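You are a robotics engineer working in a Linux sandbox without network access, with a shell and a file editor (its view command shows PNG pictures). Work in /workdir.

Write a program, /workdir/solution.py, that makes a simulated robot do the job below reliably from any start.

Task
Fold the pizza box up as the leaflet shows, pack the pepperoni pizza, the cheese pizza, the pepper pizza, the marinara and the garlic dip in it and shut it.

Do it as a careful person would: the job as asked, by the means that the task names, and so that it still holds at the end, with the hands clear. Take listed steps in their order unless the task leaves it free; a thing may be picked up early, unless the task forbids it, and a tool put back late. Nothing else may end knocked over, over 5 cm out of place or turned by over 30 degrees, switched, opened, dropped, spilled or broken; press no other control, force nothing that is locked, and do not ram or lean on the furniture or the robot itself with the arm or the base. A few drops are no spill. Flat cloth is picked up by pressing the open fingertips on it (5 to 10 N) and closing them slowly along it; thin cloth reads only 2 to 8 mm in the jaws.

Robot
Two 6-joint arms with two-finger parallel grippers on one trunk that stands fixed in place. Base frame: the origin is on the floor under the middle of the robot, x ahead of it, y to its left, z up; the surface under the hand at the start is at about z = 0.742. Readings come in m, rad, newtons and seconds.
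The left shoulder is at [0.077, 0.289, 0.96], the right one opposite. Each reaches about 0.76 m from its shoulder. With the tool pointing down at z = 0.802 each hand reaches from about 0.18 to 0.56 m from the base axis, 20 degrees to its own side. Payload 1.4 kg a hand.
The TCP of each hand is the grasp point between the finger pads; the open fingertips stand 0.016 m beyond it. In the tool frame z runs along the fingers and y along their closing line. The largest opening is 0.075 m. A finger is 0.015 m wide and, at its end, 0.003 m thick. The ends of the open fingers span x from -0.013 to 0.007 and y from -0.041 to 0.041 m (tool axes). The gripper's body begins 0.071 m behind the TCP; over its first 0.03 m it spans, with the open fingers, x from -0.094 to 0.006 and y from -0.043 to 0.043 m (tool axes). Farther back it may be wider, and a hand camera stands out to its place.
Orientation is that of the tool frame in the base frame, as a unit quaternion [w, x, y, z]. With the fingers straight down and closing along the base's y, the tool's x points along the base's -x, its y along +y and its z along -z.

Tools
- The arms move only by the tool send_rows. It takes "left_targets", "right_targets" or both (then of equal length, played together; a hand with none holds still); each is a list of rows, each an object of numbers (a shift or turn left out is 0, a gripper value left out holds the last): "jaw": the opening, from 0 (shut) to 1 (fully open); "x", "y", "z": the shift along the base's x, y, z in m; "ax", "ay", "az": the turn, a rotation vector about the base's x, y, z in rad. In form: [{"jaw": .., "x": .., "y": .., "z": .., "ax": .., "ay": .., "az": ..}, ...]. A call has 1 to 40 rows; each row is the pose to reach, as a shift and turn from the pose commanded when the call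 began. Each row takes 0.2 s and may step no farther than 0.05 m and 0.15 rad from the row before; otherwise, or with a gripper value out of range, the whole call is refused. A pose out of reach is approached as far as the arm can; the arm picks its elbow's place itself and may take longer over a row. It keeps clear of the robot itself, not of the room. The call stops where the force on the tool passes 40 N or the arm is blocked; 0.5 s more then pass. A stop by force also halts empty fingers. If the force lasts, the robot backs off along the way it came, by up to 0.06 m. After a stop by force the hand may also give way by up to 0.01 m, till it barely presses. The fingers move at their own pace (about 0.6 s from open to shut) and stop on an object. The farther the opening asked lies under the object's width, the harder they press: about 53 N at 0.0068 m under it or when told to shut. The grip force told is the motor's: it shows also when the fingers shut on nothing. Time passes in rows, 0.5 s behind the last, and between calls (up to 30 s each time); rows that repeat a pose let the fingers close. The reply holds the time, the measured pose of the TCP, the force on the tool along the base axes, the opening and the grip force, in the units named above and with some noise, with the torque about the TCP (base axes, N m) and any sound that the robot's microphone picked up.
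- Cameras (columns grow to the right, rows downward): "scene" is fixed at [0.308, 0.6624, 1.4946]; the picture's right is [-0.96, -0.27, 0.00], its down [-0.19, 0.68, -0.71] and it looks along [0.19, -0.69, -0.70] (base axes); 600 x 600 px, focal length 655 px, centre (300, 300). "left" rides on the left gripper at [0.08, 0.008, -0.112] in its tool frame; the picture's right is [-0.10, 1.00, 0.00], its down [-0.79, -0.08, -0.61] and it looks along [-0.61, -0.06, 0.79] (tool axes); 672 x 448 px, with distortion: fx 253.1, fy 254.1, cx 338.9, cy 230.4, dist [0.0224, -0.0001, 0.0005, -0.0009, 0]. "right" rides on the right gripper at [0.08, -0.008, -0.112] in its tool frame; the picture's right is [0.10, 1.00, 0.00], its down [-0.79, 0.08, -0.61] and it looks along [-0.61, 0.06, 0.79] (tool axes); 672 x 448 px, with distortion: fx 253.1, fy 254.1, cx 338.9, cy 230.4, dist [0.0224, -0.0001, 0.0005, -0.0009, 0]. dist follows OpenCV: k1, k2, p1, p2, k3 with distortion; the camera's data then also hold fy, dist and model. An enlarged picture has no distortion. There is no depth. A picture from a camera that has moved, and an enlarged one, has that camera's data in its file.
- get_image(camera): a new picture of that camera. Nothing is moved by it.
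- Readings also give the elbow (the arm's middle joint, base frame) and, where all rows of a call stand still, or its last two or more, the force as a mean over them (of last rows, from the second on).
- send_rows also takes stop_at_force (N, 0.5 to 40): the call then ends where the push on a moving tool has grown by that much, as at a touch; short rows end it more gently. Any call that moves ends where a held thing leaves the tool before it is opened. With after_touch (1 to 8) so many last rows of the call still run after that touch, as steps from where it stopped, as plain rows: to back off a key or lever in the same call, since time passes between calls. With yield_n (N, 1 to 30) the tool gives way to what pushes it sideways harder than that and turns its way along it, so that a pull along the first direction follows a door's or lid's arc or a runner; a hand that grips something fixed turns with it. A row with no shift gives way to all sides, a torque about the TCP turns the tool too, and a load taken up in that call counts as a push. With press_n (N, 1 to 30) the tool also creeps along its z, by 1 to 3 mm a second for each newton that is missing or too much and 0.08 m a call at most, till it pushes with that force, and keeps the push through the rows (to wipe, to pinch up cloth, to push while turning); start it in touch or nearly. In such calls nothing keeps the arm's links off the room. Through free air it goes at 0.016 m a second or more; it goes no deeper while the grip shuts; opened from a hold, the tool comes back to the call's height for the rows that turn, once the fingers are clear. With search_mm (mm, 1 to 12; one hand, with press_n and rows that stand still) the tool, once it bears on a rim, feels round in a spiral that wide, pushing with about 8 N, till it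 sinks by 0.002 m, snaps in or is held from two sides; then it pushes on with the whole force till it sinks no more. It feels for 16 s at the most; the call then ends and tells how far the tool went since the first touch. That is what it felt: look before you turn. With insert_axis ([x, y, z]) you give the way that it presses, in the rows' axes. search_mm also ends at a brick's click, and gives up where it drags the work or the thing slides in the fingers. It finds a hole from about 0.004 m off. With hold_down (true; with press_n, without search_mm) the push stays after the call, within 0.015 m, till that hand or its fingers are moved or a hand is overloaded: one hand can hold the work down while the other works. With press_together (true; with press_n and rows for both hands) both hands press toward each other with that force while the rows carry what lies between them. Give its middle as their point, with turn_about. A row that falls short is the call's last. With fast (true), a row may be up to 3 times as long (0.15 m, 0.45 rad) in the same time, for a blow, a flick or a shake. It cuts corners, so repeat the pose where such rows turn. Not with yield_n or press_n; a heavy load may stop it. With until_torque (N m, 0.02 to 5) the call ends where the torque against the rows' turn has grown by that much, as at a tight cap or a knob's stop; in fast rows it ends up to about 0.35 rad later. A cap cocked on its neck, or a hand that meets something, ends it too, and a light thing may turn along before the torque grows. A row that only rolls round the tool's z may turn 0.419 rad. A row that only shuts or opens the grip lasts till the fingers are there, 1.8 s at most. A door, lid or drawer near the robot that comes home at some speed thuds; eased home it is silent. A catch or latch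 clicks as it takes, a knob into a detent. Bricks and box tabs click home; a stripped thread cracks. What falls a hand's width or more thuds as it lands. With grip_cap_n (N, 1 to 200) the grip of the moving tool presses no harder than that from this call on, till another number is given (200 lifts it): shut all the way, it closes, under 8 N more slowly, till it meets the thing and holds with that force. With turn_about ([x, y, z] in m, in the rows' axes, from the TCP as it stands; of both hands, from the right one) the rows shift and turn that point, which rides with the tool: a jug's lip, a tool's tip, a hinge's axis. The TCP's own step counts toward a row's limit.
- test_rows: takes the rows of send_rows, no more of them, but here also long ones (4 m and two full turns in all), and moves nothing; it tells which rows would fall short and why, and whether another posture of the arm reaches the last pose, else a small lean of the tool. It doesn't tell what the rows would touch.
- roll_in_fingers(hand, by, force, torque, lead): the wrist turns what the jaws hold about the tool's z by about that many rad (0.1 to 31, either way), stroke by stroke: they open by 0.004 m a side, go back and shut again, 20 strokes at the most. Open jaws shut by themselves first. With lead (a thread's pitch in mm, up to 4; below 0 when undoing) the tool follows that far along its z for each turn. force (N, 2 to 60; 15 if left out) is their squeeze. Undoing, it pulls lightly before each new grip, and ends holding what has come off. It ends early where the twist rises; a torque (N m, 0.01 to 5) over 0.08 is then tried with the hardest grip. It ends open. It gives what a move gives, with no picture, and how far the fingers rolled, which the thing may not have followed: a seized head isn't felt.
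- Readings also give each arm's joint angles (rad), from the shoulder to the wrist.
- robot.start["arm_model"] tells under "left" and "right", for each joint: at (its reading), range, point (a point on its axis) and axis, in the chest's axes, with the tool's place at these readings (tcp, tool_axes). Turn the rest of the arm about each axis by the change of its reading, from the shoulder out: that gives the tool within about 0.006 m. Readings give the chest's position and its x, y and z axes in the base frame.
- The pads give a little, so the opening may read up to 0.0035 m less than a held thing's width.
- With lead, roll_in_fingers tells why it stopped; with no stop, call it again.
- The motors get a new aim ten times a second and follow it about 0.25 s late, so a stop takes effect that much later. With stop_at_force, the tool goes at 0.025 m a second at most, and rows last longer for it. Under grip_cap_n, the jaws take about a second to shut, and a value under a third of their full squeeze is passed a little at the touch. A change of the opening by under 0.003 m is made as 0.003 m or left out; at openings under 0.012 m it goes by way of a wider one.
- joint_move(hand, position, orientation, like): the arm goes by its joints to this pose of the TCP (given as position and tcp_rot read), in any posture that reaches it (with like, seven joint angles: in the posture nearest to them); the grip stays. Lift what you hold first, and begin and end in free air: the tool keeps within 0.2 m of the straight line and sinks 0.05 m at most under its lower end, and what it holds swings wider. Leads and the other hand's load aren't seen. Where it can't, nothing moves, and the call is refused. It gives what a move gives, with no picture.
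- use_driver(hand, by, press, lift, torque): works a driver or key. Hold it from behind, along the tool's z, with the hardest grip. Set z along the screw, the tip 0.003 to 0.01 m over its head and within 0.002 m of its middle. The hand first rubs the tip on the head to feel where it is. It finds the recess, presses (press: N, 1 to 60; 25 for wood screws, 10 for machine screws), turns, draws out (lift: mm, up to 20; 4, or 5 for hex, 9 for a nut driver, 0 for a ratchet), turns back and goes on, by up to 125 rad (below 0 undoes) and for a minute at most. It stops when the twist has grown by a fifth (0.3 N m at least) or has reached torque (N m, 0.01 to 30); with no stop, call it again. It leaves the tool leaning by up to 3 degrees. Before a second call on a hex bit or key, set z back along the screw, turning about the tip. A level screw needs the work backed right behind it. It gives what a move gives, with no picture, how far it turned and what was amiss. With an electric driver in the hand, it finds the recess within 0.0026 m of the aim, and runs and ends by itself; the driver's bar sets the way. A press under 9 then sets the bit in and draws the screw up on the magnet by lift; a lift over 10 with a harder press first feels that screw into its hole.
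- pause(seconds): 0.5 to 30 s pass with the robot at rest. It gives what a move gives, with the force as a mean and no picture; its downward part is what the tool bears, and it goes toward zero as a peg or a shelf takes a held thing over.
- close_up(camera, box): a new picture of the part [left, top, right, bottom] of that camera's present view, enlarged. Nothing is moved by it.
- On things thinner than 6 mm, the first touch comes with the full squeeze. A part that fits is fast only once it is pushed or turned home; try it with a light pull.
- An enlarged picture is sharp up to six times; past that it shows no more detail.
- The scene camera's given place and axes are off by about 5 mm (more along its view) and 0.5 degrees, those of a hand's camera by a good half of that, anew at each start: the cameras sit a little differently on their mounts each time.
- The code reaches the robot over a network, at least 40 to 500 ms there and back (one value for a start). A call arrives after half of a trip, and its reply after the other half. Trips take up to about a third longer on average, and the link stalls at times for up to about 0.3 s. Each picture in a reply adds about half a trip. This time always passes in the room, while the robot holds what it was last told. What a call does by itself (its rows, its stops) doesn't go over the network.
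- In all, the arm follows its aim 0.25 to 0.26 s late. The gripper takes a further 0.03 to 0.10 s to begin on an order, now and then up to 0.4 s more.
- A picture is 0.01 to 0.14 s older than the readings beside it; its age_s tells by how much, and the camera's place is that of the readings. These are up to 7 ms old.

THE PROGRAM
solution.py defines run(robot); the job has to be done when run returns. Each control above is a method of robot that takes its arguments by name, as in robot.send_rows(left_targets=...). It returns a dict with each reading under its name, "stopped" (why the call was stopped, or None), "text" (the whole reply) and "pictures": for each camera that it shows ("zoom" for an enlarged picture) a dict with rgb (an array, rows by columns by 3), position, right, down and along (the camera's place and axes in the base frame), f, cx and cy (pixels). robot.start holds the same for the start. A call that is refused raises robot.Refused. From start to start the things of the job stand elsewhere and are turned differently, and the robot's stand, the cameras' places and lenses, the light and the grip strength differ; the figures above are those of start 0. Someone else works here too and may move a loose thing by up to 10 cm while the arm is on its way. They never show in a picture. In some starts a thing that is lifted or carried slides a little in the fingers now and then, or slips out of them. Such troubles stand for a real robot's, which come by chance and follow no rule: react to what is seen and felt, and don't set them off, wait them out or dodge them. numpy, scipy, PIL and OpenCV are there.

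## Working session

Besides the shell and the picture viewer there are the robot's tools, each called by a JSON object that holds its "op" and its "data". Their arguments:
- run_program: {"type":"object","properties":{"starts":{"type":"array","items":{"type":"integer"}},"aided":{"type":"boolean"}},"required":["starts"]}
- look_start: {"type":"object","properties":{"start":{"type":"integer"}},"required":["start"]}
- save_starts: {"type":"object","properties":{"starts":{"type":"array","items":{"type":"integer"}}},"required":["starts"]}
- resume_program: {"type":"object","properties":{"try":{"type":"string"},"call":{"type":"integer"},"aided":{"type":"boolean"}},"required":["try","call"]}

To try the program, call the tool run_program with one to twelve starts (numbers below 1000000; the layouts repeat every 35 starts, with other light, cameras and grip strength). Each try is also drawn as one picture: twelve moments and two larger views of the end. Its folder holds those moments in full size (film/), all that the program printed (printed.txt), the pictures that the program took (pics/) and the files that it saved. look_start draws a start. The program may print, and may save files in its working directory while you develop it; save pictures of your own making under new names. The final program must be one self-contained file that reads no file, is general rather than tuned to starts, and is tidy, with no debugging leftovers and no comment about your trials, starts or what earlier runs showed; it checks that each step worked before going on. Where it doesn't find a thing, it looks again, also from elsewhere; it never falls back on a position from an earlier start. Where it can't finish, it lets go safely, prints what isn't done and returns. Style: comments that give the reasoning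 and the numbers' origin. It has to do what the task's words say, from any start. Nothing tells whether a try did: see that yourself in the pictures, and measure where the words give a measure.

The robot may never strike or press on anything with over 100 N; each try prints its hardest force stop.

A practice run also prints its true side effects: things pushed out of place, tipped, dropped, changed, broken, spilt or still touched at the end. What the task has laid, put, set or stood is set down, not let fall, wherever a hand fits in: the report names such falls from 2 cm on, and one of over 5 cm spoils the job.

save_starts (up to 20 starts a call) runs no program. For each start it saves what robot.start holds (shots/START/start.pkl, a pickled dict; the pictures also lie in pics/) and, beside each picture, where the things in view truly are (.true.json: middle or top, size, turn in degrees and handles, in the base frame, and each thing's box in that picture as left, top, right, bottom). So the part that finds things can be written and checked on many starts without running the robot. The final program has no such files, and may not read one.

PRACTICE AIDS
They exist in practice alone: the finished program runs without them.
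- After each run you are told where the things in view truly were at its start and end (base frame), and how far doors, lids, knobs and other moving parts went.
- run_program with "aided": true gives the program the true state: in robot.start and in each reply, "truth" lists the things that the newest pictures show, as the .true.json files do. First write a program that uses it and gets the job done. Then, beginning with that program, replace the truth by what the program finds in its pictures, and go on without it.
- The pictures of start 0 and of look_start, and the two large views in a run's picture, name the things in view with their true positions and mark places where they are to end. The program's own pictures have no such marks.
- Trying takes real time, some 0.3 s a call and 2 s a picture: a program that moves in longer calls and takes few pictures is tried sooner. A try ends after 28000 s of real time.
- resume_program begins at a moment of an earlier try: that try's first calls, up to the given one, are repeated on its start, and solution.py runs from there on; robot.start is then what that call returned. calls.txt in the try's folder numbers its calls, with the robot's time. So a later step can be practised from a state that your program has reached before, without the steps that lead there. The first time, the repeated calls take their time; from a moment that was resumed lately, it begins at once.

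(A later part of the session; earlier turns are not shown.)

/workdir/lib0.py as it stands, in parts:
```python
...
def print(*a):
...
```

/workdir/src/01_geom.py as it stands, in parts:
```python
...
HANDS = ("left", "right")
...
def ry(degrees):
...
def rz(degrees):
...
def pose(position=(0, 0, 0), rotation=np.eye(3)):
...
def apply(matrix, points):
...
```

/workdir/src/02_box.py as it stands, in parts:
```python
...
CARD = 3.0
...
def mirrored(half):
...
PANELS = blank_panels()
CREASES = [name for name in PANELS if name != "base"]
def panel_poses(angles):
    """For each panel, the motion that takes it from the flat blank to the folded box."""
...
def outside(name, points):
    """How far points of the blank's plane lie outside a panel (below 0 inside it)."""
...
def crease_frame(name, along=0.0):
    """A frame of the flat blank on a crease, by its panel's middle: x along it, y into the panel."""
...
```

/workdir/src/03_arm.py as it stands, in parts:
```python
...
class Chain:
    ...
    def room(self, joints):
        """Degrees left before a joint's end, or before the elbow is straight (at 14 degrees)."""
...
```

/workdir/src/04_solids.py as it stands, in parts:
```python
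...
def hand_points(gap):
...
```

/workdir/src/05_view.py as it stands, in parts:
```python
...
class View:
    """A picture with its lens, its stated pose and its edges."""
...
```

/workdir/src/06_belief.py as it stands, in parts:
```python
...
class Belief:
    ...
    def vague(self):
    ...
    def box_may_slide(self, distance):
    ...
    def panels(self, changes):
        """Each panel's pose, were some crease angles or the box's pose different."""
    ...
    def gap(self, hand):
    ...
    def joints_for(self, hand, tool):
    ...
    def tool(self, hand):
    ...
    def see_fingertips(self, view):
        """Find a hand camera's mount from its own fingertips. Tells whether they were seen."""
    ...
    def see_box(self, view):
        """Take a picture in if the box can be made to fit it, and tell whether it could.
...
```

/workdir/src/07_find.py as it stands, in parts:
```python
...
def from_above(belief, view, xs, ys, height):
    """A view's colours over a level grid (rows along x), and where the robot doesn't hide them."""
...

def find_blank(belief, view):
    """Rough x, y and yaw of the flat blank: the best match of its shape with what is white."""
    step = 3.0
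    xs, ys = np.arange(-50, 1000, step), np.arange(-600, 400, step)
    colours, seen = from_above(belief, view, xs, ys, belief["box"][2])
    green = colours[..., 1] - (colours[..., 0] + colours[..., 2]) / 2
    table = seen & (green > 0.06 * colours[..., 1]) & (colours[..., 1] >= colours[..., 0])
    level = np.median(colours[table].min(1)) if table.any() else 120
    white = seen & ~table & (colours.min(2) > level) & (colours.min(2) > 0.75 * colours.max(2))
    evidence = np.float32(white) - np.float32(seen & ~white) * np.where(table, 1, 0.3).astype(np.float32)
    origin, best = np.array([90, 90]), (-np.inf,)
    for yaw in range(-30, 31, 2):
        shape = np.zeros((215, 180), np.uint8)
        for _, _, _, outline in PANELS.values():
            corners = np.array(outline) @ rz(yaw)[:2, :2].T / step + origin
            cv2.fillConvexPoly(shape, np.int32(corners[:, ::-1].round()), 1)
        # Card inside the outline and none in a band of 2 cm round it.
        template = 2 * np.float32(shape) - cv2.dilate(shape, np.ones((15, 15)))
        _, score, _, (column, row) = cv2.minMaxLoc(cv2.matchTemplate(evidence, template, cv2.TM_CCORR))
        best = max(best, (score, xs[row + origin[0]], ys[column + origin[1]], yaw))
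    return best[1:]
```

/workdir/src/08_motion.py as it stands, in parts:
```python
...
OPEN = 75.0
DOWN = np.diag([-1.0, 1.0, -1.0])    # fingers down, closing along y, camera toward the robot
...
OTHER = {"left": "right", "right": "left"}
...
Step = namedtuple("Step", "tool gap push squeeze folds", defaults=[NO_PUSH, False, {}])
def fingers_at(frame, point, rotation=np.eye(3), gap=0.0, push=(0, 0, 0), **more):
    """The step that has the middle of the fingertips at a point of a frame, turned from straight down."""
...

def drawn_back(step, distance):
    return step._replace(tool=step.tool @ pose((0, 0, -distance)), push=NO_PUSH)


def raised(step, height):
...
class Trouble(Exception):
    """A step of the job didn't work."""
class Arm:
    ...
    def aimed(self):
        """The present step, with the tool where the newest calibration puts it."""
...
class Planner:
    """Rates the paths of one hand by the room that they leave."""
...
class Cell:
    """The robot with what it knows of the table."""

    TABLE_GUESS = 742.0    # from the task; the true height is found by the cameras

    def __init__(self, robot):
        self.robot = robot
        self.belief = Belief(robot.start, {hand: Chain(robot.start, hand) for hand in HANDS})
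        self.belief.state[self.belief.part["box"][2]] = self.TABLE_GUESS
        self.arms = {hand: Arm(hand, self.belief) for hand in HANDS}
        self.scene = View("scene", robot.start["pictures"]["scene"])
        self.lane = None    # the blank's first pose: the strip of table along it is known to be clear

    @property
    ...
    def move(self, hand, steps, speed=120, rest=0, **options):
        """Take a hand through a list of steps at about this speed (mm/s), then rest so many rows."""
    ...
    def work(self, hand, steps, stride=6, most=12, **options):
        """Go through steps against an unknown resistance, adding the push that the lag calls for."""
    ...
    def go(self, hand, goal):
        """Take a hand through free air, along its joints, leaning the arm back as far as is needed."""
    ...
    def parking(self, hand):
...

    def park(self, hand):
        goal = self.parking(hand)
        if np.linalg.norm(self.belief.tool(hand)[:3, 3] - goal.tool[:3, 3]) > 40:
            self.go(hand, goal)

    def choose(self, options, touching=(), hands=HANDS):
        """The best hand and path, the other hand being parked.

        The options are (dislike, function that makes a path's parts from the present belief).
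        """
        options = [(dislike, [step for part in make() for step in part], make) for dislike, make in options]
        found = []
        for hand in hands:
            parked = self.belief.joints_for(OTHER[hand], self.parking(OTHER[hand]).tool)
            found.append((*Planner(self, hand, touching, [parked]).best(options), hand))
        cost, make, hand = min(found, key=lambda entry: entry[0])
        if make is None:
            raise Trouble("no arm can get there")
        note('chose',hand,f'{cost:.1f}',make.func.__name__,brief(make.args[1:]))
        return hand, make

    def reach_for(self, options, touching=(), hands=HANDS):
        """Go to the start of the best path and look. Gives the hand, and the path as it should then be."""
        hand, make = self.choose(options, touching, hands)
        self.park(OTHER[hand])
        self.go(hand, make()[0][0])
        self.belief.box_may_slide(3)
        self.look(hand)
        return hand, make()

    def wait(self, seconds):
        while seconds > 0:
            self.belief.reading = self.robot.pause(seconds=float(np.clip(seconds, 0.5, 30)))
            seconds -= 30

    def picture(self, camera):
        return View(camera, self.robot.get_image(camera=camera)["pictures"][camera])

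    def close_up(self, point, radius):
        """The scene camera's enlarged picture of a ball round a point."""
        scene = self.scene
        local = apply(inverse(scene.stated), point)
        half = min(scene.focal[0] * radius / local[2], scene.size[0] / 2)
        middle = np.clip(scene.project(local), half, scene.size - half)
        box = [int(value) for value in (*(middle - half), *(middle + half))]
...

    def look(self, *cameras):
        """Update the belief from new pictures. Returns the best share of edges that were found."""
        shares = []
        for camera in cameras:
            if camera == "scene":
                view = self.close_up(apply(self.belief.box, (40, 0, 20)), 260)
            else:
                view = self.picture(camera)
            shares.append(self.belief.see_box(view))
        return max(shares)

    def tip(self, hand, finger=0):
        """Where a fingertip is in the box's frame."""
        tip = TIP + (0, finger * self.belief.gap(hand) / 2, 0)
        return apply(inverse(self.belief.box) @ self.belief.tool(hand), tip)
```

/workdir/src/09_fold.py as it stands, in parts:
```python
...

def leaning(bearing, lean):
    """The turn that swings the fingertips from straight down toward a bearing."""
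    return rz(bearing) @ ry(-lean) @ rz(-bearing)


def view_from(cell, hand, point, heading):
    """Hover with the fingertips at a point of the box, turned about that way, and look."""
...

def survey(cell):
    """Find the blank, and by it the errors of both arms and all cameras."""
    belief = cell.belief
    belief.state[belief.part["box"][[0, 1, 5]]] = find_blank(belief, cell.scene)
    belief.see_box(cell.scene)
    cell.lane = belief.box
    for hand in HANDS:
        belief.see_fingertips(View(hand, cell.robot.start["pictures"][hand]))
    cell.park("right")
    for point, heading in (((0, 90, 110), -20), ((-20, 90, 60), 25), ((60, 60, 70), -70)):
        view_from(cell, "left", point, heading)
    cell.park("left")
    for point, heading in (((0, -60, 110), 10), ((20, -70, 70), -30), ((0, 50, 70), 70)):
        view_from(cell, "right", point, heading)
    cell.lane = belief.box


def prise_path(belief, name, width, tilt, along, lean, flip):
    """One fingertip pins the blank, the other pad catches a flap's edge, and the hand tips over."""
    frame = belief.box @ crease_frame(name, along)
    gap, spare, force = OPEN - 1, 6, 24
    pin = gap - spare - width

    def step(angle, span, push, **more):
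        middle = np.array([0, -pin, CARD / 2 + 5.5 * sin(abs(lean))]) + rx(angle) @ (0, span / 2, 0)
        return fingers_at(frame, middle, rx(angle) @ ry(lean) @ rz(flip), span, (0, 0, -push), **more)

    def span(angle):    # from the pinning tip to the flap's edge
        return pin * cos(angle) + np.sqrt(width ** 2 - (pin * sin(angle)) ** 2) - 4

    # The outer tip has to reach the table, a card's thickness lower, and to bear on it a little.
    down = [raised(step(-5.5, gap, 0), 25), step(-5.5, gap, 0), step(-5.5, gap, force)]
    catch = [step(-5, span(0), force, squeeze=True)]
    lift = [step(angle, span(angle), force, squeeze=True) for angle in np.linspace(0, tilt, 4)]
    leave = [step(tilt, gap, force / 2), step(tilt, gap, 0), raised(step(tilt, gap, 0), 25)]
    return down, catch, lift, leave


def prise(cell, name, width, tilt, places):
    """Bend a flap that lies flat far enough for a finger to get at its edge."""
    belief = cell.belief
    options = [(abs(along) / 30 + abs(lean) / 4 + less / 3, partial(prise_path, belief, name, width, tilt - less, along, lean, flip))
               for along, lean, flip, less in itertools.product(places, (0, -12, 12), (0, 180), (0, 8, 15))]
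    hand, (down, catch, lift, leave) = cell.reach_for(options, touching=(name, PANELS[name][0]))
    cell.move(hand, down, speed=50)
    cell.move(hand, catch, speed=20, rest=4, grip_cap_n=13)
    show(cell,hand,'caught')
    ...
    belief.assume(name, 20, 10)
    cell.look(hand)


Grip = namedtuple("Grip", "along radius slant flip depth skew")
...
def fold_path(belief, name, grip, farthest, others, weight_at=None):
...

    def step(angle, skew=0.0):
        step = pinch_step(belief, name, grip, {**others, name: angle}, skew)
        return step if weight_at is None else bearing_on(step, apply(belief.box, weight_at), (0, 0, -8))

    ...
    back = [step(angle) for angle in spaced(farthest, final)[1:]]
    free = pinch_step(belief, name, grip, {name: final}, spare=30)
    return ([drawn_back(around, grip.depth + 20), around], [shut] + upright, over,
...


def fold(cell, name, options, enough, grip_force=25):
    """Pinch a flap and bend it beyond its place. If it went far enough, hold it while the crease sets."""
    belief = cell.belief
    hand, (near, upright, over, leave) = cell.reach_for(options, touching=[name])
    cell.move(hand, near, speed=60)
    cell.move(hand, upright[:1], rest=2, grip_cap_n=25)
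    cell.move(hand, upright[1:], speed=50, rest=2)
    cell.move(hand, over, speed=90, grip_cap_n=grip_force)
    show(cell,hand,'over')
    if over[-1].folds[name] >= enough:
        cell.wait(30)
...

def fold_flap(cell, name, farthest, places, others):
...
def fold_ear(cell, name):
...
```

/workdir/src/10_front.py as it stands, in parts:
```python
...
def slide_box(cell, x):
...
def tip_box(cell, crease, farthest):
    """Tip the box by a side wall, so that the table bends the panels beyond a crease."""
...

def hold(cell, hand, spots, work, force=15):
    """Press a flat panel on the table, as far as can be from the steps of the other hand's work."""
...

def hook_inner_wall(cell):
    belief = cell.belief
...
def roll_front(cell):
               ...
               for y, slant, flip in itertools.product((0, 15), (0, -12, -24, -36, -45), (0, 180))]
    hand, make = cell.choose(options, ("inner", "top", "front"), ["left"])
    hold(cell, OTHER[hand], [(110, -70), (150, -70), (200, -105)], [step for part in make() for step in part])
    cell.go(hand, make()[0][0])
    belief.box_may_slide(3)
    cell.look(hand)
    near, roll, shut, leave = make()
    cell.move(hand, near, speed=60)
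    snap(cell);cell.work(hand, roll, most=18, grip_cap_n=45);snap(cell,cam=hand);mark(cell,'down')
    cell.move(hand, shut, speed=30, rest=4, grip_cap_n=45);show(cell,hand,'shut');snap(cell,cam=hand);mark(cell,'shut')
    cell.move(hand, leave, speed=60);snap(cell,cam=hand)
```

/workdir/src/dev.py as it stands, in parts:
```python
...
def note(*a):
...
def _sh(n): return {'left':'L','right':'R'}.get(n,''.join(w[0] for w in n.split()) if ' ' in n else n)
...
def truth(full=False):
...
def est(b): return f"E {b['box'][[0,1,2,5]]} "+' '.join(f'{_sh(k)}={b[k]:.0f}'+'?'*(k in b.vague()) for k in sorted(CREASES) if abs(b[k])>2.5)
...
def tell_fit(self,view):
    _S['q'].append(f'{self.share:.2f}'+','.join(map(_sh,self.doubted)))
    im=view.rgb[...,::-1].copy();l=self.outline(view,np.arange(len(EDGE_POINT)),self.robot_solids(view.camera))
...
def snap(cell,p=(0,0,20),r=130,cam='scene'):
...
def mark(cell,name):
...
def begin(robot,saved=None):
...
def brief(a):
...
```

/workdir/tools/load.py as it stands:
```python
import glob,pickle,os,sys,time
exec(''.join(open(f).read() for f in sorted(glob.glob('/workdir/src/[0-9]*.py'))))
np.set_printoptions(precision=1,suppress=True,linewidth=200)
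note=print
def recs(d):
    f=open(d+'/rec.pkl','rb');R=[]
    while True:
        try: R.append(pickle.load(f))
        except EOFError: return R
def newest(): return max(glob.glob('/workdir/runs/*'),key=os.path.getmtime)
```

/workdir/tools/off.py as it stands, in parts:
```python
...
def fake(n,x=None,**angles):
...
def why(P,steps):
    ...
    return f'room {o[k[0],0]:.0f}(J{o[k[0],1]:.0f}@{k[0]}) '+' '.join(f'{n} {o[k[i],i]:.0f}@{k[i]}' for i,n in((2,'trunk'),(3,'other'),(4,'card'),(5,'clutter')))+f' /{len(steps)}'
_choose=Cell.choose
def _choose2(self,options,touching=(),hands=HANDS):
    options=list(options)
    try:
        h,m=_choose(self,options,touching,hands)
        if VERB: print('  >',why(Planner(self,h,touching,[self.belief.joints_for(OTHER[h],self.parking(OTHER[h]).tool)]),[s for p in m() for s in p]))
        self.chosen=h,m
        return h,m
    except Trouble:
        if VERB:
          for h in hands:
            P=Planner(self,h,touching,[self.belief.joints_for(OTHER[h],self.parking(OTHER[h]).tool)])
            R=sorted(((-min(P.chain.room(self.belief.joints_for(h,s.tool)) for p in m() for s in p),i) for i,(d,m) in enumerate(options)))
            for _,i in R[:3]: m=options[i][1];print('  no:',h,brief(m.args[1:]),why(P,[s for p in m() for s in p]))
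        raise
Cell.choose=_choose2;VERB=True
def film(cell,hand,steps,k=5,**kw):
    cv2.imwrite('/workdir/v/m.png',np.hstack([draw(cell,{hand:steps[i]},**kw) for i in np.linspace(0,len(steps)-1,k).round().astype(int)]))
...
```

View /workdir/v/m.png

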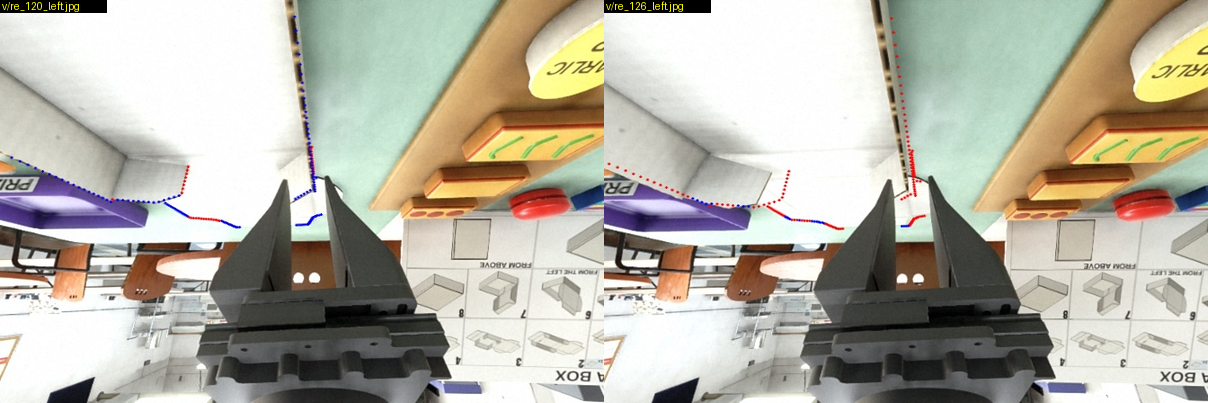

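```bash
cd /workdir && python3 - <<'E'
s=open('src/08_motion.py').read()
s=s.replace('''def drawn_back(''','''def leaning(bearing, lean):
    """The turn that swings the fingertips from straight down toward a bearing."""
    return rz(bearing) @ ry(-lean) @ rz(-bearing)


def drawn_back(''')
old=s[s.index("    def reach_for("):s.index("    def wait(")]
new='''    def reach_for(self, options, touching=(), hands=HANDS):
        """Go to the start of the best path and look. Gives the hand, and the path as it should then be."""
        for _ in range(3):
            hand, make = self.choose(options, touching, hands)
            self.park(OTHER[hand])
            if self.arrive(hand, make()[0][0]):
                return hand, make()
        raise Trouble("the box doesn't stay in its place")

    def arrive(self, hand, step):
        """Go to a step near the box, and tell whether the box is still there."""
        place = self.belief["box"][:2]
        self.go(hand, step)
        self.belief.box_may_slide(2)
        if not self.belief.see_box(self.picture(hand)) or np.linalg.norm(self.belief["box"][:2] - place) > 8:
            self.belief.box_may_slide(8)
            self.inspect(hand)
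            if np.linalg.norm(self.belief["box"][:2] - place) > 8:
                return False
            self.go(hand, step)
        return True

'''
s=s.replace(old,new)
old=s[s.index("    def look("):s.index("    def tip(")]
new='''    def view_of(self, hand, point, distance, heading):
        """A hand camera's picture of a point, from as steeply above as the arm allows."""
        # The point is to show in the half of the picture that the gripper leaves free.
        camera, sight, options = (80, 0, -112), ry(-24)[:, 2], []
        for twist, bearing, lean in itertools.product(range(-90, 91, 30), range(-180, 180, 45), (5, 18, 32, 48)):
            rotation = leaning(bearing, lean) @ rz(twist) @ DOWN
            step = Step(pose(point - rotation @ (distance * sight + camera), rotation), OPEN)
            options.append((6 * np.arccos(-rotation[2] @ sight) + abs(twist - heading) / 20, [step], step))
        _, step = Planner(self, hand).best(options, wanted=20)
        if step is None:
            raise Trouble(f"the {hand} hand finds no place to look from")
        self.go(hand, step)
        return self.picture(hand)

    def inspect(self, hand):
        """Look at the box from one place after another, till all its creases are known."""
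        belief = self.belief
        self.park(OTHER[hand])
        for _ in range(3):
            seen = False
            for x, heading in ((0, 0), (60, 60), (0, -60), (150, -30)):
                seen |= belief.see_box(self.view_of(hand, apply(belief.box, (x, 0, 20)), 290, heading))
                if not (seen and belief.vague()):
                    break
            if seen:
                return
            self.park(hand)
            find_box(belief, self.picture("scene"))
        raise Trouble("the box isn't to be found")

'''
s=s.replace(old,new);open('src/08_motion.py','w').write(s)

s=open('src/07_find.py').read()
old=s[s.index("def find_blank"):]
new='''def find_box(belief, view):
    """Place the box roughly, where its shape as the camera would see it best matches what is white."""
    step, height = 3.0, belief["box"][2]
    xs, ys = np.arange(-150, 1100, step), np.arange(-750, 450, step)
    colours, seen = from_above(belief, view, xs, ys, height)
    green = colours[..., 1] - (colours[..., 0] + colours[..., 2]) / 2
    table = seen & (green > 0.06 * colours[..., 1]) & (colours[..., 1] >= colours[..., 0])
    level = np.median(colours[table].min(1)) if table.any() else 120
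    white = seen & ~table & (colours.min(2) > level) & (colours.min(2) > 0.75 * colours.max(2))
    evidence = np.float32(white) - np.float32(seen & ~white) * np.where(table, 1, 0.3).astype(np.float32)
    eye = belief.camera(view)[0][:3, 3] - belief["box"][:3]
    origin, best = np.array([90, 115]), (-np.inf,)
    for yaw in range(-36, 37, 2):
        shape = np.zeros((215, 210), np.uint8)
        for name, frame in panel_poses(belief.angles).items():
            corners = apply(frame, [(x, y, 0) for x, y in PANELS[name][3]]) @ rz(yaw).T
            corners = (eye + (corners - eye) * eye[2] / (eye[2] - corners[:, 2:]))[:, :2] / step + origin
            cv2.fillConvexPoly(shape, np.int32(corners[:, ::-1].round()), 1)
        # Card inside the outline and none in a band of 2 cm round it.
        template = 2 * np.float32(shape) - cv2.dilate(shape, np.ones((15, 15)))
        _, score, _, (column, row) = cv2.minMaxLoc(cv2.matchTemplate(evidence, template, cv2.TM_CCORR))
        best = max(best, (score, xs[row + origin[0]], ys[column + origin[1]], yaw))
    belief.state[belief.part["box"][[0, 1, 5]]] = best[1:]
    belief.box_may_slide(10)
    belief.see_box(view)

'''
s=s.replace(old,new);open('src/07_find.py','w').write(s)

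s=open('src/09_fold.py').read()
old=s[s.index("def leaning"):s.index("def prise_path")]
new='''def survey(cell):
    """Find the blank, and by it the errors of both arms and all cameras."""
    belief = cell.belief
    find_box(belief, cell.scene)
    for hand in HANDS:
        belief.see_fingertips(View(hand, cell.robot.start["pictures"][hand]))
    for hand, s in zip(HANDS, (1, -1)):
        cell.lane = belief.box
        cell.inspect(hand)
        for point, heading in (((-40, s * 80, 0), s * 30), ((90, s * 70, 0), -s * 30), ((60, -s * 70, 0), -s * 60)):
            view = cell.view_of(hand, apply(belief.box, point), 200, heading)
            belief.see_fingertips(view)
            belief.see_box(view)
    cell.lane = belief.box


'''
s=s.replace(old,new)
s=s.replace("cell.look(hand)","cell.inspect(hand)")
s=s.replace("grip, {name: final}, spare=30)","grip, {**others, name: final}, spare=30)")
s=s.replace('''    cell.move(hand, over, speed=90, grip_cap_n=grip_force)
''','''    cell.check_pinch(hand)
    cell.move(hand, over, speed=90, grip_cap_n=grip_force)
''')
open('src/09_fold.py','w').write(s)
s=open('src/08_motion.py').read()
s=s.replace('''    def wait(''','''    def check_pinch(self, hand):
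        if not 1 < self.belief.gap(hand) < 9:
            raise Trouble(f"the {hand} hand has missed the card")

    def wait(''')
open('src/08_motion.py','w').write(s)
s=open('src/10_front.py').read()
s=s.replace('''    cell.go(hand, make()[0][0])
    belief.box_may_slide(3)
    cell.look(hand)
''','''    cell.go(hand, make()[0][0])
    belief.box_may_slide(2)
    belief.see_box(cell.picture(hand))
''').replace("cell.look(hand)","cell.inspect(hand)")
open('src/10_front.py','w').write(s)
s=open('tools/off.py').read()
s+='''
Belief.see_box=lambda s,v:(s.covariance.__imul__(0.01),True)[1]
Belief.see_fingertips=lambda s,v:True
Cell.picture=lambda s,c:None
Cell.check_pinch=lambda s,h:None
'''
open('tools/off.py','w').write(s)
E
cat > exp.py <<'E'
@guarded
def run(robot):
    cell=begin(robot);b=cell.belief
    survey(cell);mark(cell,'survey')
    for side in HANDS: fold_flap(cell,side,155,(0,-25,25,-50,50),{side+' front ear':-22,side+' back ear':-22})
    mark(cell,'sides')
    for n in('left front ear','right front ear','right back ear','left back ear'): fold_ear(cell,n)
    mark(cell,'ears')
    tip_box(cell,'front',70);mark(cell,'tip')
    slide_box(cell,420);mark(cell,'slid')
    hook_inner_wall(cell);mark(cell,'hook')
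E
sed -i 's/f"  look {n} q={.\/..join(_S\[.q.\])}",est(self) if ok else .LOST.,truth(True))/f"  look {n} q={chr(47).join(_S[chr(113)])}",errs(self) if ok else "LOST",truth())/' src/dev.py
cat >> src/dev.py <<'E'
def errs(b):
    T=_S['truth'];out=[f"{_sh(k)}={b[k]:.0f}{'?'*(k in b.vague())}"+(f"({T[k]['now']:.0f})" if k in T else '') for k in CREASES if k in b.vague() or k in T and abs(b[k]-T[k]['now'])>3.5]
    if 'pizza box' in T:
        t=T['pizza box'];d=b['box'][[0,1,2,5]]-[*np.array(t['centre'])*1000,t['yaw']+90]
        if np.abs(d-_S.get('d',0)).max()>2.5: out.append(f'dbox={d}');_S['d']=d
    elif not T: return est(b)
    return 'E '+' '.join(out) if out else ''
E
grep -n 'look {n}' src/dev.py; ./mk
```

```text
42:    note(f"  look {n} q={chr(47).join(_S[chr(113)])}",errs(self) if ok else "LOST",truth())
```

{"op": "run_program", "data": {"starts": [10], "aided": true}}

```text
start 10: the program ran to its end; ended at 449 s after 118 calls; force stops 0; side effects: fd pile was pushed out of place; picture: runs/032_start10/film.png
truly, at the start (base frame, m): pizza box middle [0.381, -0.158, 0.737], turned -94.0 degrees; pepperoni pizza middle [0.582, 0.08, 0.753], turned -96.0 degrees; pizza box inside top [0.383, -0.158, 0.738], turned -94.0 degrees; cheese pizza middle [0.509, 0.088, 0.753], turned -94.0 degrees; pepper pizza middle [0.435, 0.096, 0.753], turned -97.0 degrees; marinara middle [0.368, 0.144, 0.754], turned -96.0 degrees; garlic dip middle [0.359, 0.065, 0.754], turned -96.0 degrees; orange t-shirt middle [0.399, 0.347, 0.762], its own corners (two of the hem, then the upper outer ends) [[0.416, 0.289, 0.741], [0.373, 0.32, 0.737], [0.434, 0.352, 0.736], [0.254, 0.362, 0.742]], the middle of its top edge [0.366, 0.391, 0.737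], 20% lying open; pizza box left front ear middle [0.286, -0.036, 0.737], turned to -0.0 degrees (shut 90.0, open 0.0); pizza box wall top middle [0.252, -0.15, 0.737], turned to -0.0 degrees (shut 90.0, open 0.0); pizza box front wall middle [0.28, -0.152, 0.737], turned to -0.0 degrees (shut 90.0, open 0.0); pizza box inner wall middle [0.225, -0.148, 0.737], turned to 0.0 degrees (shut 90.0, open 0.0); wooden serving board middle [0.468, 0.093, 0.739], turned -96.0 degrees; pizza box left side middle [0.388, -0.042, 0.737], turned to 0.0 degrees (shut 90.0, open 0.0); pizza box right front ear middle [0.271, -0.268, 0.737], turned to -0.0 degrees (shut 90.0, open 0.0); yo-yo middle [0.592, 0.209, 0.751], turned -96.0 degrees
truly, at the end (base frame, m): pizza box middle [0.36, -0.027, 0.743], turned -167.0 degrees; pepperoni pizza middle [0.583, 0.08, 0.753], turned -96.0 degrees; pizza box inside top [0.36, -0.029, 0.744], turned -167.0 degrees; cheese pizza middle [0.515, 0.087, 0.753], turned -101.0 degrees; pepper pizza middle [0.47, 0.099, 0.753], turned -107.0 degrees; orange t-shirt middle [0.399, 0.347, 0.762], its own corners (two of the hem, then the upper outer ends) [[0.416, 0.289, 0.741], [0.373, 0.32, 0.737], [0.434, 0.352, 0.736], [0.254, 0.362, 0.742]], the middle of its top edge [0.366, 0.391, 0.737], 20% lying open; folded orange t-shirt middle [0.227, -0.424, 0.766], turned -72.0 degrees; folded orange t-shirt middle [0.23, -0.431, 0.746], turned -73.0 degrees; pizza box lid flap middle [0.425, -0.309, 0.738], turned to 0.0 degrees (shut 90.0, open 0.0); pizza box right lid wing middle [0.302, -0.246, 0.737], turned to 0.0 degrees (shut 90.0, open 0.0); prize tray middle [0.496, -0.456, 0.75], turned -96.0 degrees; pizza box lid middle [0.405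, -0.219, 0.739], turned to 0.8 degrees (shut 90.0, open 0.0); pizza box right back ear middle [0.314, -0.122, 0.764], turned to 74.0 degrees (shut 90.0, open 0.0); pizza box left lid wing middle [0.508, -0.199, 0.74], turned to 0.8 degrees (shut 90.0, open 0.0); crayons middle [0.594, 0.315, 0.745], turned -90.0 degrees; pizza box back wall middle [0.383, -0.126, 0.739], turned to 1.2 degrees (shut 90.0, open 0.0)
truly, parts that move: pizza box left front ear turns from 90 (shut) to 0 (open) degrees: -0 at the start, -47.9 to 126.1 on the way, 74.8 at the end; pizza box wall top turns from 90 (shut) to 0 (open) degrees: -0 at the start, -0 to -0 on the way, 0 at the end; pizza box front wall turns from 90 (shut) to 0 (open) degrees: -0 at the start, -0 to 0.7 on the way, 0.3 at the end; pizza box inner wall turns from 90 (shut) to 0 (open) degrees: 0 at the start, 0 to 0 on the way, 0 at the end; pizza box left side turns from 90 (shut) to 0 (open) degrees: 0 at the start, 0 to 153.1 on the way, 85 at the end; pizza box right front ear turns from 90 (shut) to 0 (open) degrees: -0 at the start, -39.7 to 136.7 on the way, 81.2 at the end; pizza box right side turns from 90 (shut) to 0 (open) degrees: 0 at the start, 0 to 150.9 on the way, 88.6 at the end; pizza box right back ear turns from 90 (shut) to 0 (open) degrees: 0 at the start, -40.2 to 125 on the way, 74 at the end
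```

```bash
cd /workdir && N=100 ./last
```

```text
runs/032_start10
  look 000_scene q=0.98 E dbox=[ 2.   4.8 -0.1  0.6] T box=(381 -158 737 y-4 t0)
  look 003_left q=0.97 E dbox=[-0.7  1.1  1.6  0.7] 
  look 005_left q=0.97 E dbox=[0.7 3.8 0.4 0.6] 
  look 007_left q=0.87  
  look 009_left q=0.94  
  look 012_right q=0.97  
  look 014_right q=0.97 E dbox=[-2.2  1.5 -0.7  0.6] 
  look 016_right q=0.98  
  look 018_right q=0.96  
MARK survey call 19 t 41.80
chose right 0.1 prise_path (left 50 40 0 0 0)
  look 021_right q=0.97  
#23 caught r tip [  0.8 110.3  -2.8] err [ 0.8  5.3 -1.5] F [-0.3  0.7 20.6] gap 58.3/14 T box=(381 -157 737 y-4 t0)
#24 lifted r tip [-2.9 99.2 13.1] err [-2.9  3.6 -7.1] F [-0.1  5.5 20.3] gap 48.6/5 T L=45 box=(381 -160 737 y-3 t0)
  look 027_right q=0.96  T L=19 box=(382 -165 737 y-3 t0)
chose right 1.0 fold_path (left (0 50 0 0 15 62) 155 {lfe:-22 lbe:-22})
  look 029_right q=0.96  
#33 over r tip [ 1.4 62.6 23.6] err [1.4 2.4 9. ] F [-1.2  1.7  3.7] gap 4.6/53 T L=143 lbe=-10 lfe=-10 box=(385 -166 737 y-3 t0)
  look 037_right q=0.97  T L=92 lfe=-26 box=(383 -164 737 y-3 t0)
chose right 21.3 prise_path (right 50 40 0 12 180)
  look 039_right q=0.97  
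#41 caught r tip [   0.5 -112.6   -1.4] err [ 0.5 -7.6 -1.3] F [ 1.  -1.9 20.1] gap 56.1/8 T box=(383 -166 737 y-3 t0)
#42 lifted r tip [   4.6 -103.1   16.3] err [ 4.6 -7.5 -5.1] F [ 2.7 -6.8 19.4] gap 47.9/6 T L=91 R=48 box=(383 -165 737 y-3 t0)
  look 045_right q=0.98  T R=20 box=(383 -161 737 y-4 t0)
chose right 16.4 fold_path (right (0 50 15 180 12 66) 155 {rfe:-22 rbe:-22})
  look 047_right q=0.97  
#51 over r tip [  5.9 -56.4  27.5] err [ 2.8  0.6 11.4] F [-0.2 -2.2  5.3] gap 3.9/53 T lbe=-26 R=143 rbe=-10 rfe=-10 box=(386 -157 739 y-4 t1)
  look 055_right q=0.96 E rbe=-22?(-21) T R=90 rbe=-21 rfe=-21 box=(382 -160 737 y-4 t0)
  look 057_right q=0.96  
MARK sides call 58 t 187.20
chose right 11.3 fold_path (left front ear (22 40 90 0 23 0) 128 {L:88} (0 92 0))
  look 060_right q=0.89  
#64 over r tip [-49.8  53.7  23.6] err [-0.9 -7.1 -2.3] F [1.3 0.2 5.4] gap 2.2/53 T L=89 lfe=126 box=(382 -161 737 y-3 t0)
  look 068_right q=0.96  T L=88 lfe=75
chose right 16.8 fold_path (right front ear (-22 40 -90 180 23 0) 93 {R:88} (0 -92 0))
  look 070_right q=0.96  
#74 over r tip [-76.6 -51.2  25.6] err [-5.2  1.2 -0.6] F [2.3 1.6 6.4] gap 2.1/53 T R=88 rfe=89 box=(383 -165 737 y-6 t0)
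  look 077_right q=0.98 E dbox=[-1.5  4.1 -0.6  0.2] T R=87 rfe=44
chose right 0.5 fold_path (right front ear (-22 40 -90 0 23 0) 138 {R:88} (0 -92 0))
  look 079_right q=0.98  
  TEXT right hand out of reach, approached as far as the arm can: row 2 (row 2: the arm would meet the robot's body; short by 0.008 m and 0.035 rad)
#83 over r tip [-43.8 -63.7  25.1] err [ 0.   1.9 -0.6] F [-1.8  0.4  5.5] gap 2.2/53 T R=92 rfe=137 box=(384 -165 738 y-7 t1)
  look 087_right q=0.98  T R=89 rfe=82 box=(385 -166 737 y-6 t0)
chose right 3.3 fold_path (right back ear (22 40 90 180 23 0) 128 {R:88} (0 -92 0))
  look 089_right q=0.94 E dbox=[ 0.3  0.9 -0.5  0. ] 
#93 over r tip [ 48.2 -56.3  26.6] err [-0.7  4.6  0.7] F [-3.9  1.5  9.3] gap 2.1/53 T R=88 rbe=125 rfe=81 box=(385 -171 737 y-3 t0)
  look 097_right q=0.98 E rbe=77?(74) T R=89 rbe=74 box=(385 -174 737 y-4 t0)
  look 099_right q=0.98  
chose right 21.9 fold_path (left back ear (-22 40 -105 0 23 0) 78 {L:88} (0 92 0))
  look 101_right q=0.96  
#105 over r tip [87.4 48.2 24.3] err [ 4.3  0.7 -2.7] F [1.7 1.1 4.7] gap 2.2/54 T back=4 L=86 lbe=0 box=(357 -20 744 y-80 t5)
  look 108_right q=0.05/0.03front,inner,L,lfe,R,rfe/0.03front,inner,L,lfe,R,rfe,front,inner,L,lfe,R,rbe,rfe/0.14/0.02front,L,lfe,lf,R/0.02front,L,lfe,lf,R,front,inner,L,lfe,R,rbe,rfe LOST T back=0 lbe
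  look 110_scene q=0.28/0.18lip,L,R,rbe,rf/0.18lip,L,R,rbe,rf,lip,L,lfe,R,rfe,rf/0.31/0.24front,lip,L,rfe,rf/0.24front,lip,L,rfe,rf,front,inner,lip,L,lfe,rfe,rf LOST 
  TEXT right hand out of reach, approached as far as the arm can: row 32 (row 32: the arm is stretched; short by 0.011 m and 0.017 rad)
  look 112_right q=0.23/0.21front,inner,lfe,lf,R,rfe/0.28/0.20front,inner,L,lfe,R,rfe/0.21front,inner,L,lfe,R,rfe,front,inner,lfe,lf,R,rfe LOST 
  look 114_scene q=0.27/0.25front,lip,L,R,rbe,rfe/0.25front,lip,L,R,rbe,rfe,front,inner,lip,L,lfe,rbe,rfe/0.25/0.25front,lip,L,R,rbe,rfe/0.25front,lip,L,R,rbe,rfe,front,inner,lip,L,lfe,rbe,rfe LOST 
  look 116_right q=0.21/0.08front,inner,lip,lfe,R,rbe,rfe/0.08front,inner,lip,lfe,R,rbe,rfe,front,inner,lip,lfe,lf,R,rbe,rfe/0.09/0.06front,inner,lip,L,lfe,R,rbe,rfe LOST 
  look 118_scene q=0.26/0.28front,lip,L,R,rbe,rf/0.27front,lip,L,R,rbe,rf,front,lip,L,lfe,rfe,rf/0.25/0.26front,inner,L,lfe,R,rbe,rfe,rf LOST 
nt call last):
  File "solution.py", line 1452, in run
    try: f(robot)
         ~^^^^^^^
  File "solution.py", line 1469, in run
    for n in('left front ear','right front ear','right back ear','left back ear'): fold_ear(cell,n)
                                                                                   ~~~~~~~~^^^^^^^^
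  File "solution.py", line 1247, in fold_ear
    fold(cell, name, options, 125, grip_force=45)
    ~~~~^^^^^^^^^^^^^^^^^^^^^^^^^^^^^^^^^^^^^^^^^
  File "solution.py", line 1222, in fold
    cell.inspect(hand)
    ~~~~~~~~~~~~^^^^^^
  File "solution.py", line 1101, in inspect
    raise Trouble("the box isn't to be found")
<run_path>.Trouble: the box isn't to be found

0
```

```bash
cd /workdir
cat > tools/holds.py <<'E'
exec(open('/workdir/tools/off.py').read())
VERB=False;note=lambda *a:None
def ear_options(b,name):
    wall = PANELS[name][0];up = np.sign(crease_frame(name)[1, 0] * crease_frame(name)[1, 3])
    return [(abs(slant) / 8 + less / 3,partial(fold_path, b, name, Grip(up * 22, 40, up * 90 + slant, flip, 23, 0), 138 - less,{wall: 88}, crease_frame(wall)[:3, 3]))
                   for slant, flip, less in itertools.product((0, -15, 15), (0, 180), (0, 10, 25, 45, 60))]
def hold_cost(cell,hand,spots,work):
    belief, box = cell.belief, cell.belief.box
    flat = [name for name, frame in belief.panels({}).items() if frame[2, 2] > 0.99]
    planner = Planner(cell, hand, flat, [belief.joints_for(OTHER[hand], step.tool) for step in work[::3]])
    options = []
    for spot, bearing, lean, heading in itertools.product(spots, range(-180, 180, 30), (15, 30, 45, 58), (-90, 0, 90)):
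        step = fingers_at(box, (*spot, CARD / 2), rz(bearing) @ ry(-lean) @ rz(heading))
        step = raised(step, box[2, 3] + CARD / 2 - apply(step.tool, hand_points(0))[:, 2].min())
        options.append((lean / 20, [step, raised(step, 25)], (spot,lean)))
    return planner.best(options, wanted=10)
for n in map(int,sys.argv[2:]):
    cell=fake(n,x=float(sys.argv[1]),left=88,right=88,left_front_ear=-25,left_back_ear=-25,right_front_ear=-25,right_back_ear=-25);b=cell.belief;out=[]
    for name in('left front ear','right front ear','right back ear','left back ear'):
        try: h,m=cell.choose(ear_options(b,name),[name])
        except Trouble: out.append('none');continue
        c,r=hold_cost(cell,OTHER[h],[(x,s*y) for x,y in((-160,70),(-110,75),(0,30),(170,105),(240,110)) for s in(1,-1)],[s for p in m() for s in p])
        out.append(f'{h[0]}{m.args[3]} {c:.0f} {r}');b.state[b.part[name]]=78
    print(n,b['box'][[0,1,5]],' | '.join(out))
E
(python3 tools/holds.py 400 10 8 12 19 & python3 tools/holds.py 400 18 14 7 5; wait)
```

```text
18 [ 400.  -206.6   -3. ] r138 14 ((170, 105), 45) | r93 10 ((-110, 75), 30) | r113 1 ((-110, 75), 15) | r78 2 ((-160, 70), 30)
14 [ 400.  -138.5   14. ] r128 1 ((170, 105), 15) | r113 1 ((170, 105), 15) | r113 1 ((-110, 75), 15) | l138 1 ((-160, -70), 15)
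7 [ 400.  -147.8  -15. ] r138 inf None | r78 2 ((-110, 75), 30) | r138 1 ((-160, 70), 15) | none
5 [ 400.  -101.6   13. ] r128 2 ((170, 105), 30) | r93 1 ((170, 105), 15) | r113 1 ((-110, 75), 15) | l138 1 ((-110, 75), 15)
10 [ 400.  -159.3   -4. ] r138 14 ((170, 105), 45) | r93 7 ((-110, 75), 30) | r128 1 ((-160, 70), 15) | r78 2 ((-160, 70), 30)
8 [ 400. -210.  -10.] r138 75 ((170, 105), 58) | r93 2 ((-110, 75), 30) | r128 1 ((-160, 70), 15) | r78 2 ((-110, 75), 30)
12 [400.  -44.1  -7. ] r138 inf None | l128 159 ((170, -105), 58) | r138 1 ((-160, 70), 15) | l138 2 ((170, -105), 30)
19 [400.  -37.9   6. ] r128 13 ((240, 110), 30) | r78 1 ((170, 105), 15) | r128 1 ((-110, 75), 15) | l138 1 ((-160, 70), 15)
```

```bash
cd /workdir && python3 - <<'E'
s=open('src/08_motion.py').read()
old=s[s.index("    def park(self"):s.index("    def check_pinch")]
new='''    def park(self, hand):
        step, goal = self.arms[hand].aimed(), self.parking(hand)
        if step.push.any():
            self.move(hand, [raised(step, 0), raised(step, 25)], speed=50)
        if np.linalg.norm(step.tool[:3, 3] - goal.tool[:3, 3]) > 40:
            self.go(hand, goal)

    def pressing(self, spot, rotation):
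        """The step that pins a spot of the flat card to the table with shut fingers."""
        box = self.belief.box
        step = fingers_at(box, (*spot, 0), rotation, push=(0, 0, -15))
        height = box[2, 3] + CARD / 2 - apply(step.tool, hand_points(0))[:, 2].min()
        return step._replace(tool=raised(step, height).tool)

    def choose_hold(self, hand, work):
        """The cost and the best way to pin the box down, clear of the steps of the other hand's work."""
        belief = self.belief
        flat = [name for name, frame in panel_poses(belief.angles).items()
                if np.abs(apply(frame, [(x, y, 0) for x, y in PANELS[name][3]])[:, 2]).max() < 6]
        spots = [spot for spot in mirrored([(-150, 70), (-105, 75), (0, 30), (105, 70), (170, 105), (235, 105)])
                 if any(outside(name, np.array(spot)) < 0 for name in flat)]
        options = []
        for spot, bearing, lean, heading in itertools.product(spots, range(-150, 151, 30), (15, 30, 45, 58), (-90, 0, 90)):
            make = partial(self.pressing, spot, rz(bearing) @ ry(-lean) @ rz(heading))
            options.append((lean / 20, [make(), raised(make(), 25)], make))
        return Planner(self, hand, flat, [belief.joints_for(OTHER[hand], step.tool) for step in work[::3]]).best(options, 10)

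    def choose(self, options, touching=(), hands=HANDS, held=False):
        """The cost, hand and path that are best, the other hand being parked or holding the box down.

        The options are (dislike, function that makes a path's parts from the present belief).
        """
        options = [(dislike, [step for part in make() for step in part], make) for dislike, make in options]
        found = []
        for hand in hands:
            parked = self.belief.joints_for(OTHER[hand], self.parking(OTHER[hand]).tool)
            cost, make = Planner(self, hand, touching, [parked]).best(options)
            more, hold = self.choose_hold(OTHER[hand], sum(make(), [])) if held and make else (0, None)
            found.append((cost + more, hand, make, hold))
        return min(found, key=lambda entry: entry[0])

    def reach_for(self, options, touching=(), hands=HANDS, held=False):
        """Go to the start of the best path and look. Gives the hand, and the path as it should then be."""
        unmoved = False
        for _ in range(4):
            cost, hand, make, hold = self.choose(options, touching, hands, held)
            if cost > self.TOO_TIGHT:
                raise Trouble("no arm can get there")
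            note('chose',hand,f'{cost:.1f}',make.func.__name__,brief(make.args[1:]),hold and hold.args[0])
            place, other = self.belief["box"][:2], OTHER[hand]
            self.park(hand if hold else other)
            there = not hold or self.arrive(other, raised(hold(), 25), place, unmoved)
            if hold and there:
                self.move(other, [raised(hold(), 0), hold()], speed=50)
            if there and self.arrive(hand, make()[0][0], place, unmoved):
                return hand, make()
            self.belief.box_may_slide(8)
            self.inspect(hand)
            unmoved = np.linalg.norm(self.belief["box"][:2] - place) < 8
        raise Trouble("the box doesn't stay in its place")

    def arrive(self, hand, step, place, if_unseen):
        """Go to a step near the box, and tell whether the box is still in its place."""
        self.go(hand, step)
        self.belief.box_may_slide(2)
        if not self.belief.see_box(self.picture(hand)):
            return if_unseen
        return np.linalg.norm(self.belief["box"][:2] - place) < 8

'''
s=s.replace(old,new)
s=s.replace('''the true height is found by the cameras
''','''the true height is found by the cameras
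    TOO_TIGHT = 100.0      # the cost of a path that cuts 5 mm into the card
''')
open('src/08_motion.py','w').write(s)
s=open('src/09_fold.py').read()
s=s.replace("enough, grip_force=25):","enough, grip_force=25, held=False):").replace("cell.reach_for(options, touching=[name])","cell.reach_for(options, touching=[name], held=held)").replace("125, grip_force=45)","125, grip_force=45, held=True)")
s=s.replace("(0, 0, -8))","(0, 0, -4))")
open('src/09_fold.py','w').write(s)
s=open('src/10_front.py').read()
s=s.replace(s[s.index("def hold("):s.index("def hook_inner_wall")],"")
old=s[s.index("    hand, make = cell.choose("):s.index("    cell.move(hand, near, speed=60)\n    snap")]
s=s.replace(old,'''    hand, (near, roll, shut, leave) = cell.reach_for(options, ("inner", "top", "front"), held=True)
''').replace("snap(cell);cell.work","cell.work").replace("    cell.move(hand, leave, speed=60);snap(cell,cam=hand)\n","")
open('src/10_front.py','w').write(s)
s=open('tools/off.py').read()
old=s[s.index("_choose=Cell.choose"):s.index("def film")]
new='''_choose=Cell.choose
def _choose2(self,options,touching=(),hands=HANDS,held=False):
    options=list(options)
    r=c,h,m,hold=_choose(self,options,touching,hands,held)
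    if m:
        if VERB: print('  >',why(Planner(self,h,touching,[self.belief.joints_for(OTHER[h],self.parking(OTHER[h]).tool)]),[s for p in m() for s in p]),f'cost {c:.0f}')
        self.chosen=h,m
    elif VERB:
        for h in hands:
            P=Planner(self,h,touching,[self.belief.joints_for(OTHER[h],self.parking(OTHER[h]).tool)])
            R=sorted(((-min(P.chain.room(self.belief.joints_for(h,s.tool)) for p in m() for s in p),i) for i,(d,m) in enumerate(options)))
            for _,i in R[:3]: m=options[i][1];print('  no:',h,brief(m.args[1:]),why(P,[s for p in m() for s in p]))
    return r
Cell.choose=_choose2;VERB=True
'''
s=s.replace(old,new);open('tools/off.py','w').write(s)
s=open('src/dev.py').read()
s=s.replace("+','.join(map(_sh,self.doubted)))","+','.join(map(_sh,self.doubted[:3])))")
s=s.replace('''    note(f"  look {n} q={chr(47).join(_S[chr(113)])}",errs(self) if ok else "LOST",truth())''','''    e,t=errs(self) if ok else "LOST",truth()
    if e or t or len(_S['q'])>1 or self.share<.85: note(f"  look {n} q={'/'.join(_S['q'])}",e,t)''')
open('src/dev.py','w').write(s)
E
cat > exp.py <<'E'
@guarded
def run(robot):
    cell=begin(robot,'/workdir/m.pkl');b=cell.belief
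    for n in('left front ear','right front ear','right back ear','left back ear'): fold_ear(cell,n)
    mark(cell,'ears')
    tip_box(cell,'front',70);mark(cell,'tip')
    slide_box(cell,420);mark(cell,'slid')
    hook_inner_wall(cell);mark(cell,'hook')
    roll_front(cell)
E
cp runs/032_start10/mark_sides.pkl m.pkl; time ./dry; ./mk
```

```text
Traceback (most recent call last):
Trouble: the left arm finds no way
  > room 31(J3@21) trunk 15@3 other 241@21 card 2@14 clutter 36@1 /22 cost 22
chose right 21.8 fold_path (left front ear (22 40 90 0 23 0) 128 {left:88} (0 92 0)) (170, 105)
  > room 11(J6@11) trunk 14@3 other 397@1 card 4@14 clutter 22@1 /18 cost 19
chose right 19.2 fold_path (right front ear (-22 40 -90 180 23 0) 93 {right:88} (0 -92 0)) (170, 105)
  > room 30(J6@0) trunk 28@0 other 367@16 card 12@9 clutter 52@9 /17 cost 2
chose right 2.4 fold_path (right front ear (-22 40 -90 0 23 0) 138 {right:88} (0 -92 0)) (170, 105)
  > room 12(J6@13) trunk 76@9 other 387@14 card 16@13 clutter 12@1 /21 cost 4
chose right 4.1 fold_path (right back ear (22 40 90 180 23 0) 128 {right:88} (0 -92 0)) (-150, 70)
  > room 9(J6@10) trunk 66@0 other 283@0 card 20@8 clutter 30@1 /17 cost 23
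chose right 22.6 fold_path (left back ear (-22 40 -105 0 23 0) 78 {left:88} (0 92 0)) (-150, 70)
real	0m6.510s
user	0m7.066s
sys	0m0.072s
```

{"op": "resume_program", "data": {"try": "032_start10", "call": 58, "aided": true}}

```text
start 10: the program ran to its end; ended at 548 s after 87 calls; force stops 0; side effects: none; picture: runs/033_start10/film.png
truly, at the start (base frame, m): pizza box middle [0.381, -0.158, 0.737], turned -94.0 degrees; pepperoni pizza middle [0.582, 0.08, 0.753], turned -96.0 degrees; pizza box inside top [0.383, -0.158, 0.738], turned -94.0 degrees; cheese pizza middle [0.509, 0.088, 0.753], turned -94.0 degrees; pepper pizza middle [0.435, 0.096, 0.753], turned -97.0 degrees; marinara middle [0.368, 0.144, 0.754], turned -96.0 degrees; garlic dip middle [0.359, 0.065, 0.754], turned -96.0 degrees; orange t-shirt middle [0.399, 0.347, 0.762], its own corners (two of the hem, then the upper outer ends) [[0.416, 0.289, 0.741], [0.373, 0.32, 0.737], [0.434, 0.352, 0.736], [0.254, 0.362, 0.742]], the middle of its top edge [0.366, 0.391, 0.737], 20% lying open; pizza box left front ear middle [0.286, -0.036, 0.737], turned to -0.0 degrees (shut 90.0, open 0.0); pizza box wall top middle [0.252, -0.15, 0.737], turned to -0.0 degrees (shut 90.0, open 0.0); pizza box front wall middle [0.28, -0.152, 0.737], turned to -0.0 degrees (shut 90.0, open 0.0); pizza box inner wall middle [0.225, -0.148, 0.737], turned to 0.0 degrees (shut 90.0, open 0.0); wooden serving board middle [0.468, 0.093, 0.739], turned -96.0 degrees; pizza box left side middle [0.388, -0.042, 0.737], turned to 0.0 degrees (shut 90.0, open 0.0); pizza box right front ear middle [0.271, -0.268, 0.737], turned to -0.0 degrees (shut 90.0, open 0.0); yo-yo middle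 [0.592, 0.209, 0.751], turned -96.0 degrees
truly, at the end (base frame, m): pizza box middle [0.383, -0.16, 0.737], turned -94.0 degrees; pepperoni pizza middle [0.582, 0.08, 0.753], turned -96.0 degrees; pizza box inside top [0.384, -0.16, 0.738], turned -94.0 degrees; cheese pizza middle [0.509, 0.088, 0.753], turned -94.0 degrees; pizza box left back ear middle [0.483, -0.091, 0.762], turned to 37.5 degrees (shut 90.0, open 0.0); pizza box left front ear middle [0.307, -0.091, 0.762], turned to 75.4 degrees (shut 90.0, open 0.0); pizza box inner wall middle [0.226, -0.149, 0.737], turned to 0.4 degrees (shut 90.0, open 0.0); pizza box wall top middle [0.254, -0.151, 0.737], turned to 0.0 degrees (shut 90.0, open 0.0); pizza box front wall middle [0.282, -0.153, 0.737], turned to -0.5 degrees (shut 90.0, open 0.0); pizza box back wall middle [0.484, -0.167, 0.737], turned to 0.1 degrees (shut 90.0, open 0.0); pizza box left side middle [0.389, -0.068, 0.762], turned to 88.6 degrees (shut 90.0, open 0.0); pizza box left lid wing middle [0.59, -0.068, 0.737], turned to 0.0 degrees (shut 90.0, open 0.0); pizza box right back ear middle [0.458, -0.23, 0.762], turned to 76.0 degrees (shut 90.0, open 0.0); pizza box lid middle [0.579, -0.173, 0.737], turned to 0.1 degrees (shut 90.0, open 0.0); pizza box right front ear middle [0.301, -0.217, 0.762], turned to 81.4 degrees (shut 90.0, open 0.0); pizza box right side middle [0.376, -0.252, 0.762], turned to 88.6 degrees (shut 90.0, open 0.0)
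truly, parts that move: pizza box left front ear turns from 90 (shut) to 0 (open) degrees: -0 at the start, -47.9 to 127 on the way, 75.4 at the end; pizza box wall top turns from 90 (shut) to 0 (open) degrees: -0 at the start, -0.3 to -0 on the way, 0 at the end; pizza box front wall turns from 90 (shut) to 0 (open) degrees: -0 at the start, -0.5 to 0.7 on the way, -0.5 at the end; pizza box inner wall turns from 90 (shut) to 0 (open) degrees: 0 at the start, 0 to 0.4 on the way, 0.4 at the end; pizza box left side turns from 90 (shut) to 0 (open) degrees: 0 at the start, 0 to 153.1 on the way, 88.6 at the end; pizza box right front ear turns from 90 (shut) to 0 (open) degrees: -0 at the start, -39.7 to 136.6 on the way, 81.4 at the end; pizza box right side turns from 90 (shut) to 0 (open) degrees: 0 at the start, 0 to 150.9 on the way, 88.6 at the end; pizza box right back ear turns from 90 (shut) to 0 (open) degrees: 0 at the start, -40.2 to 127.9 on the way, 76 at the end
```

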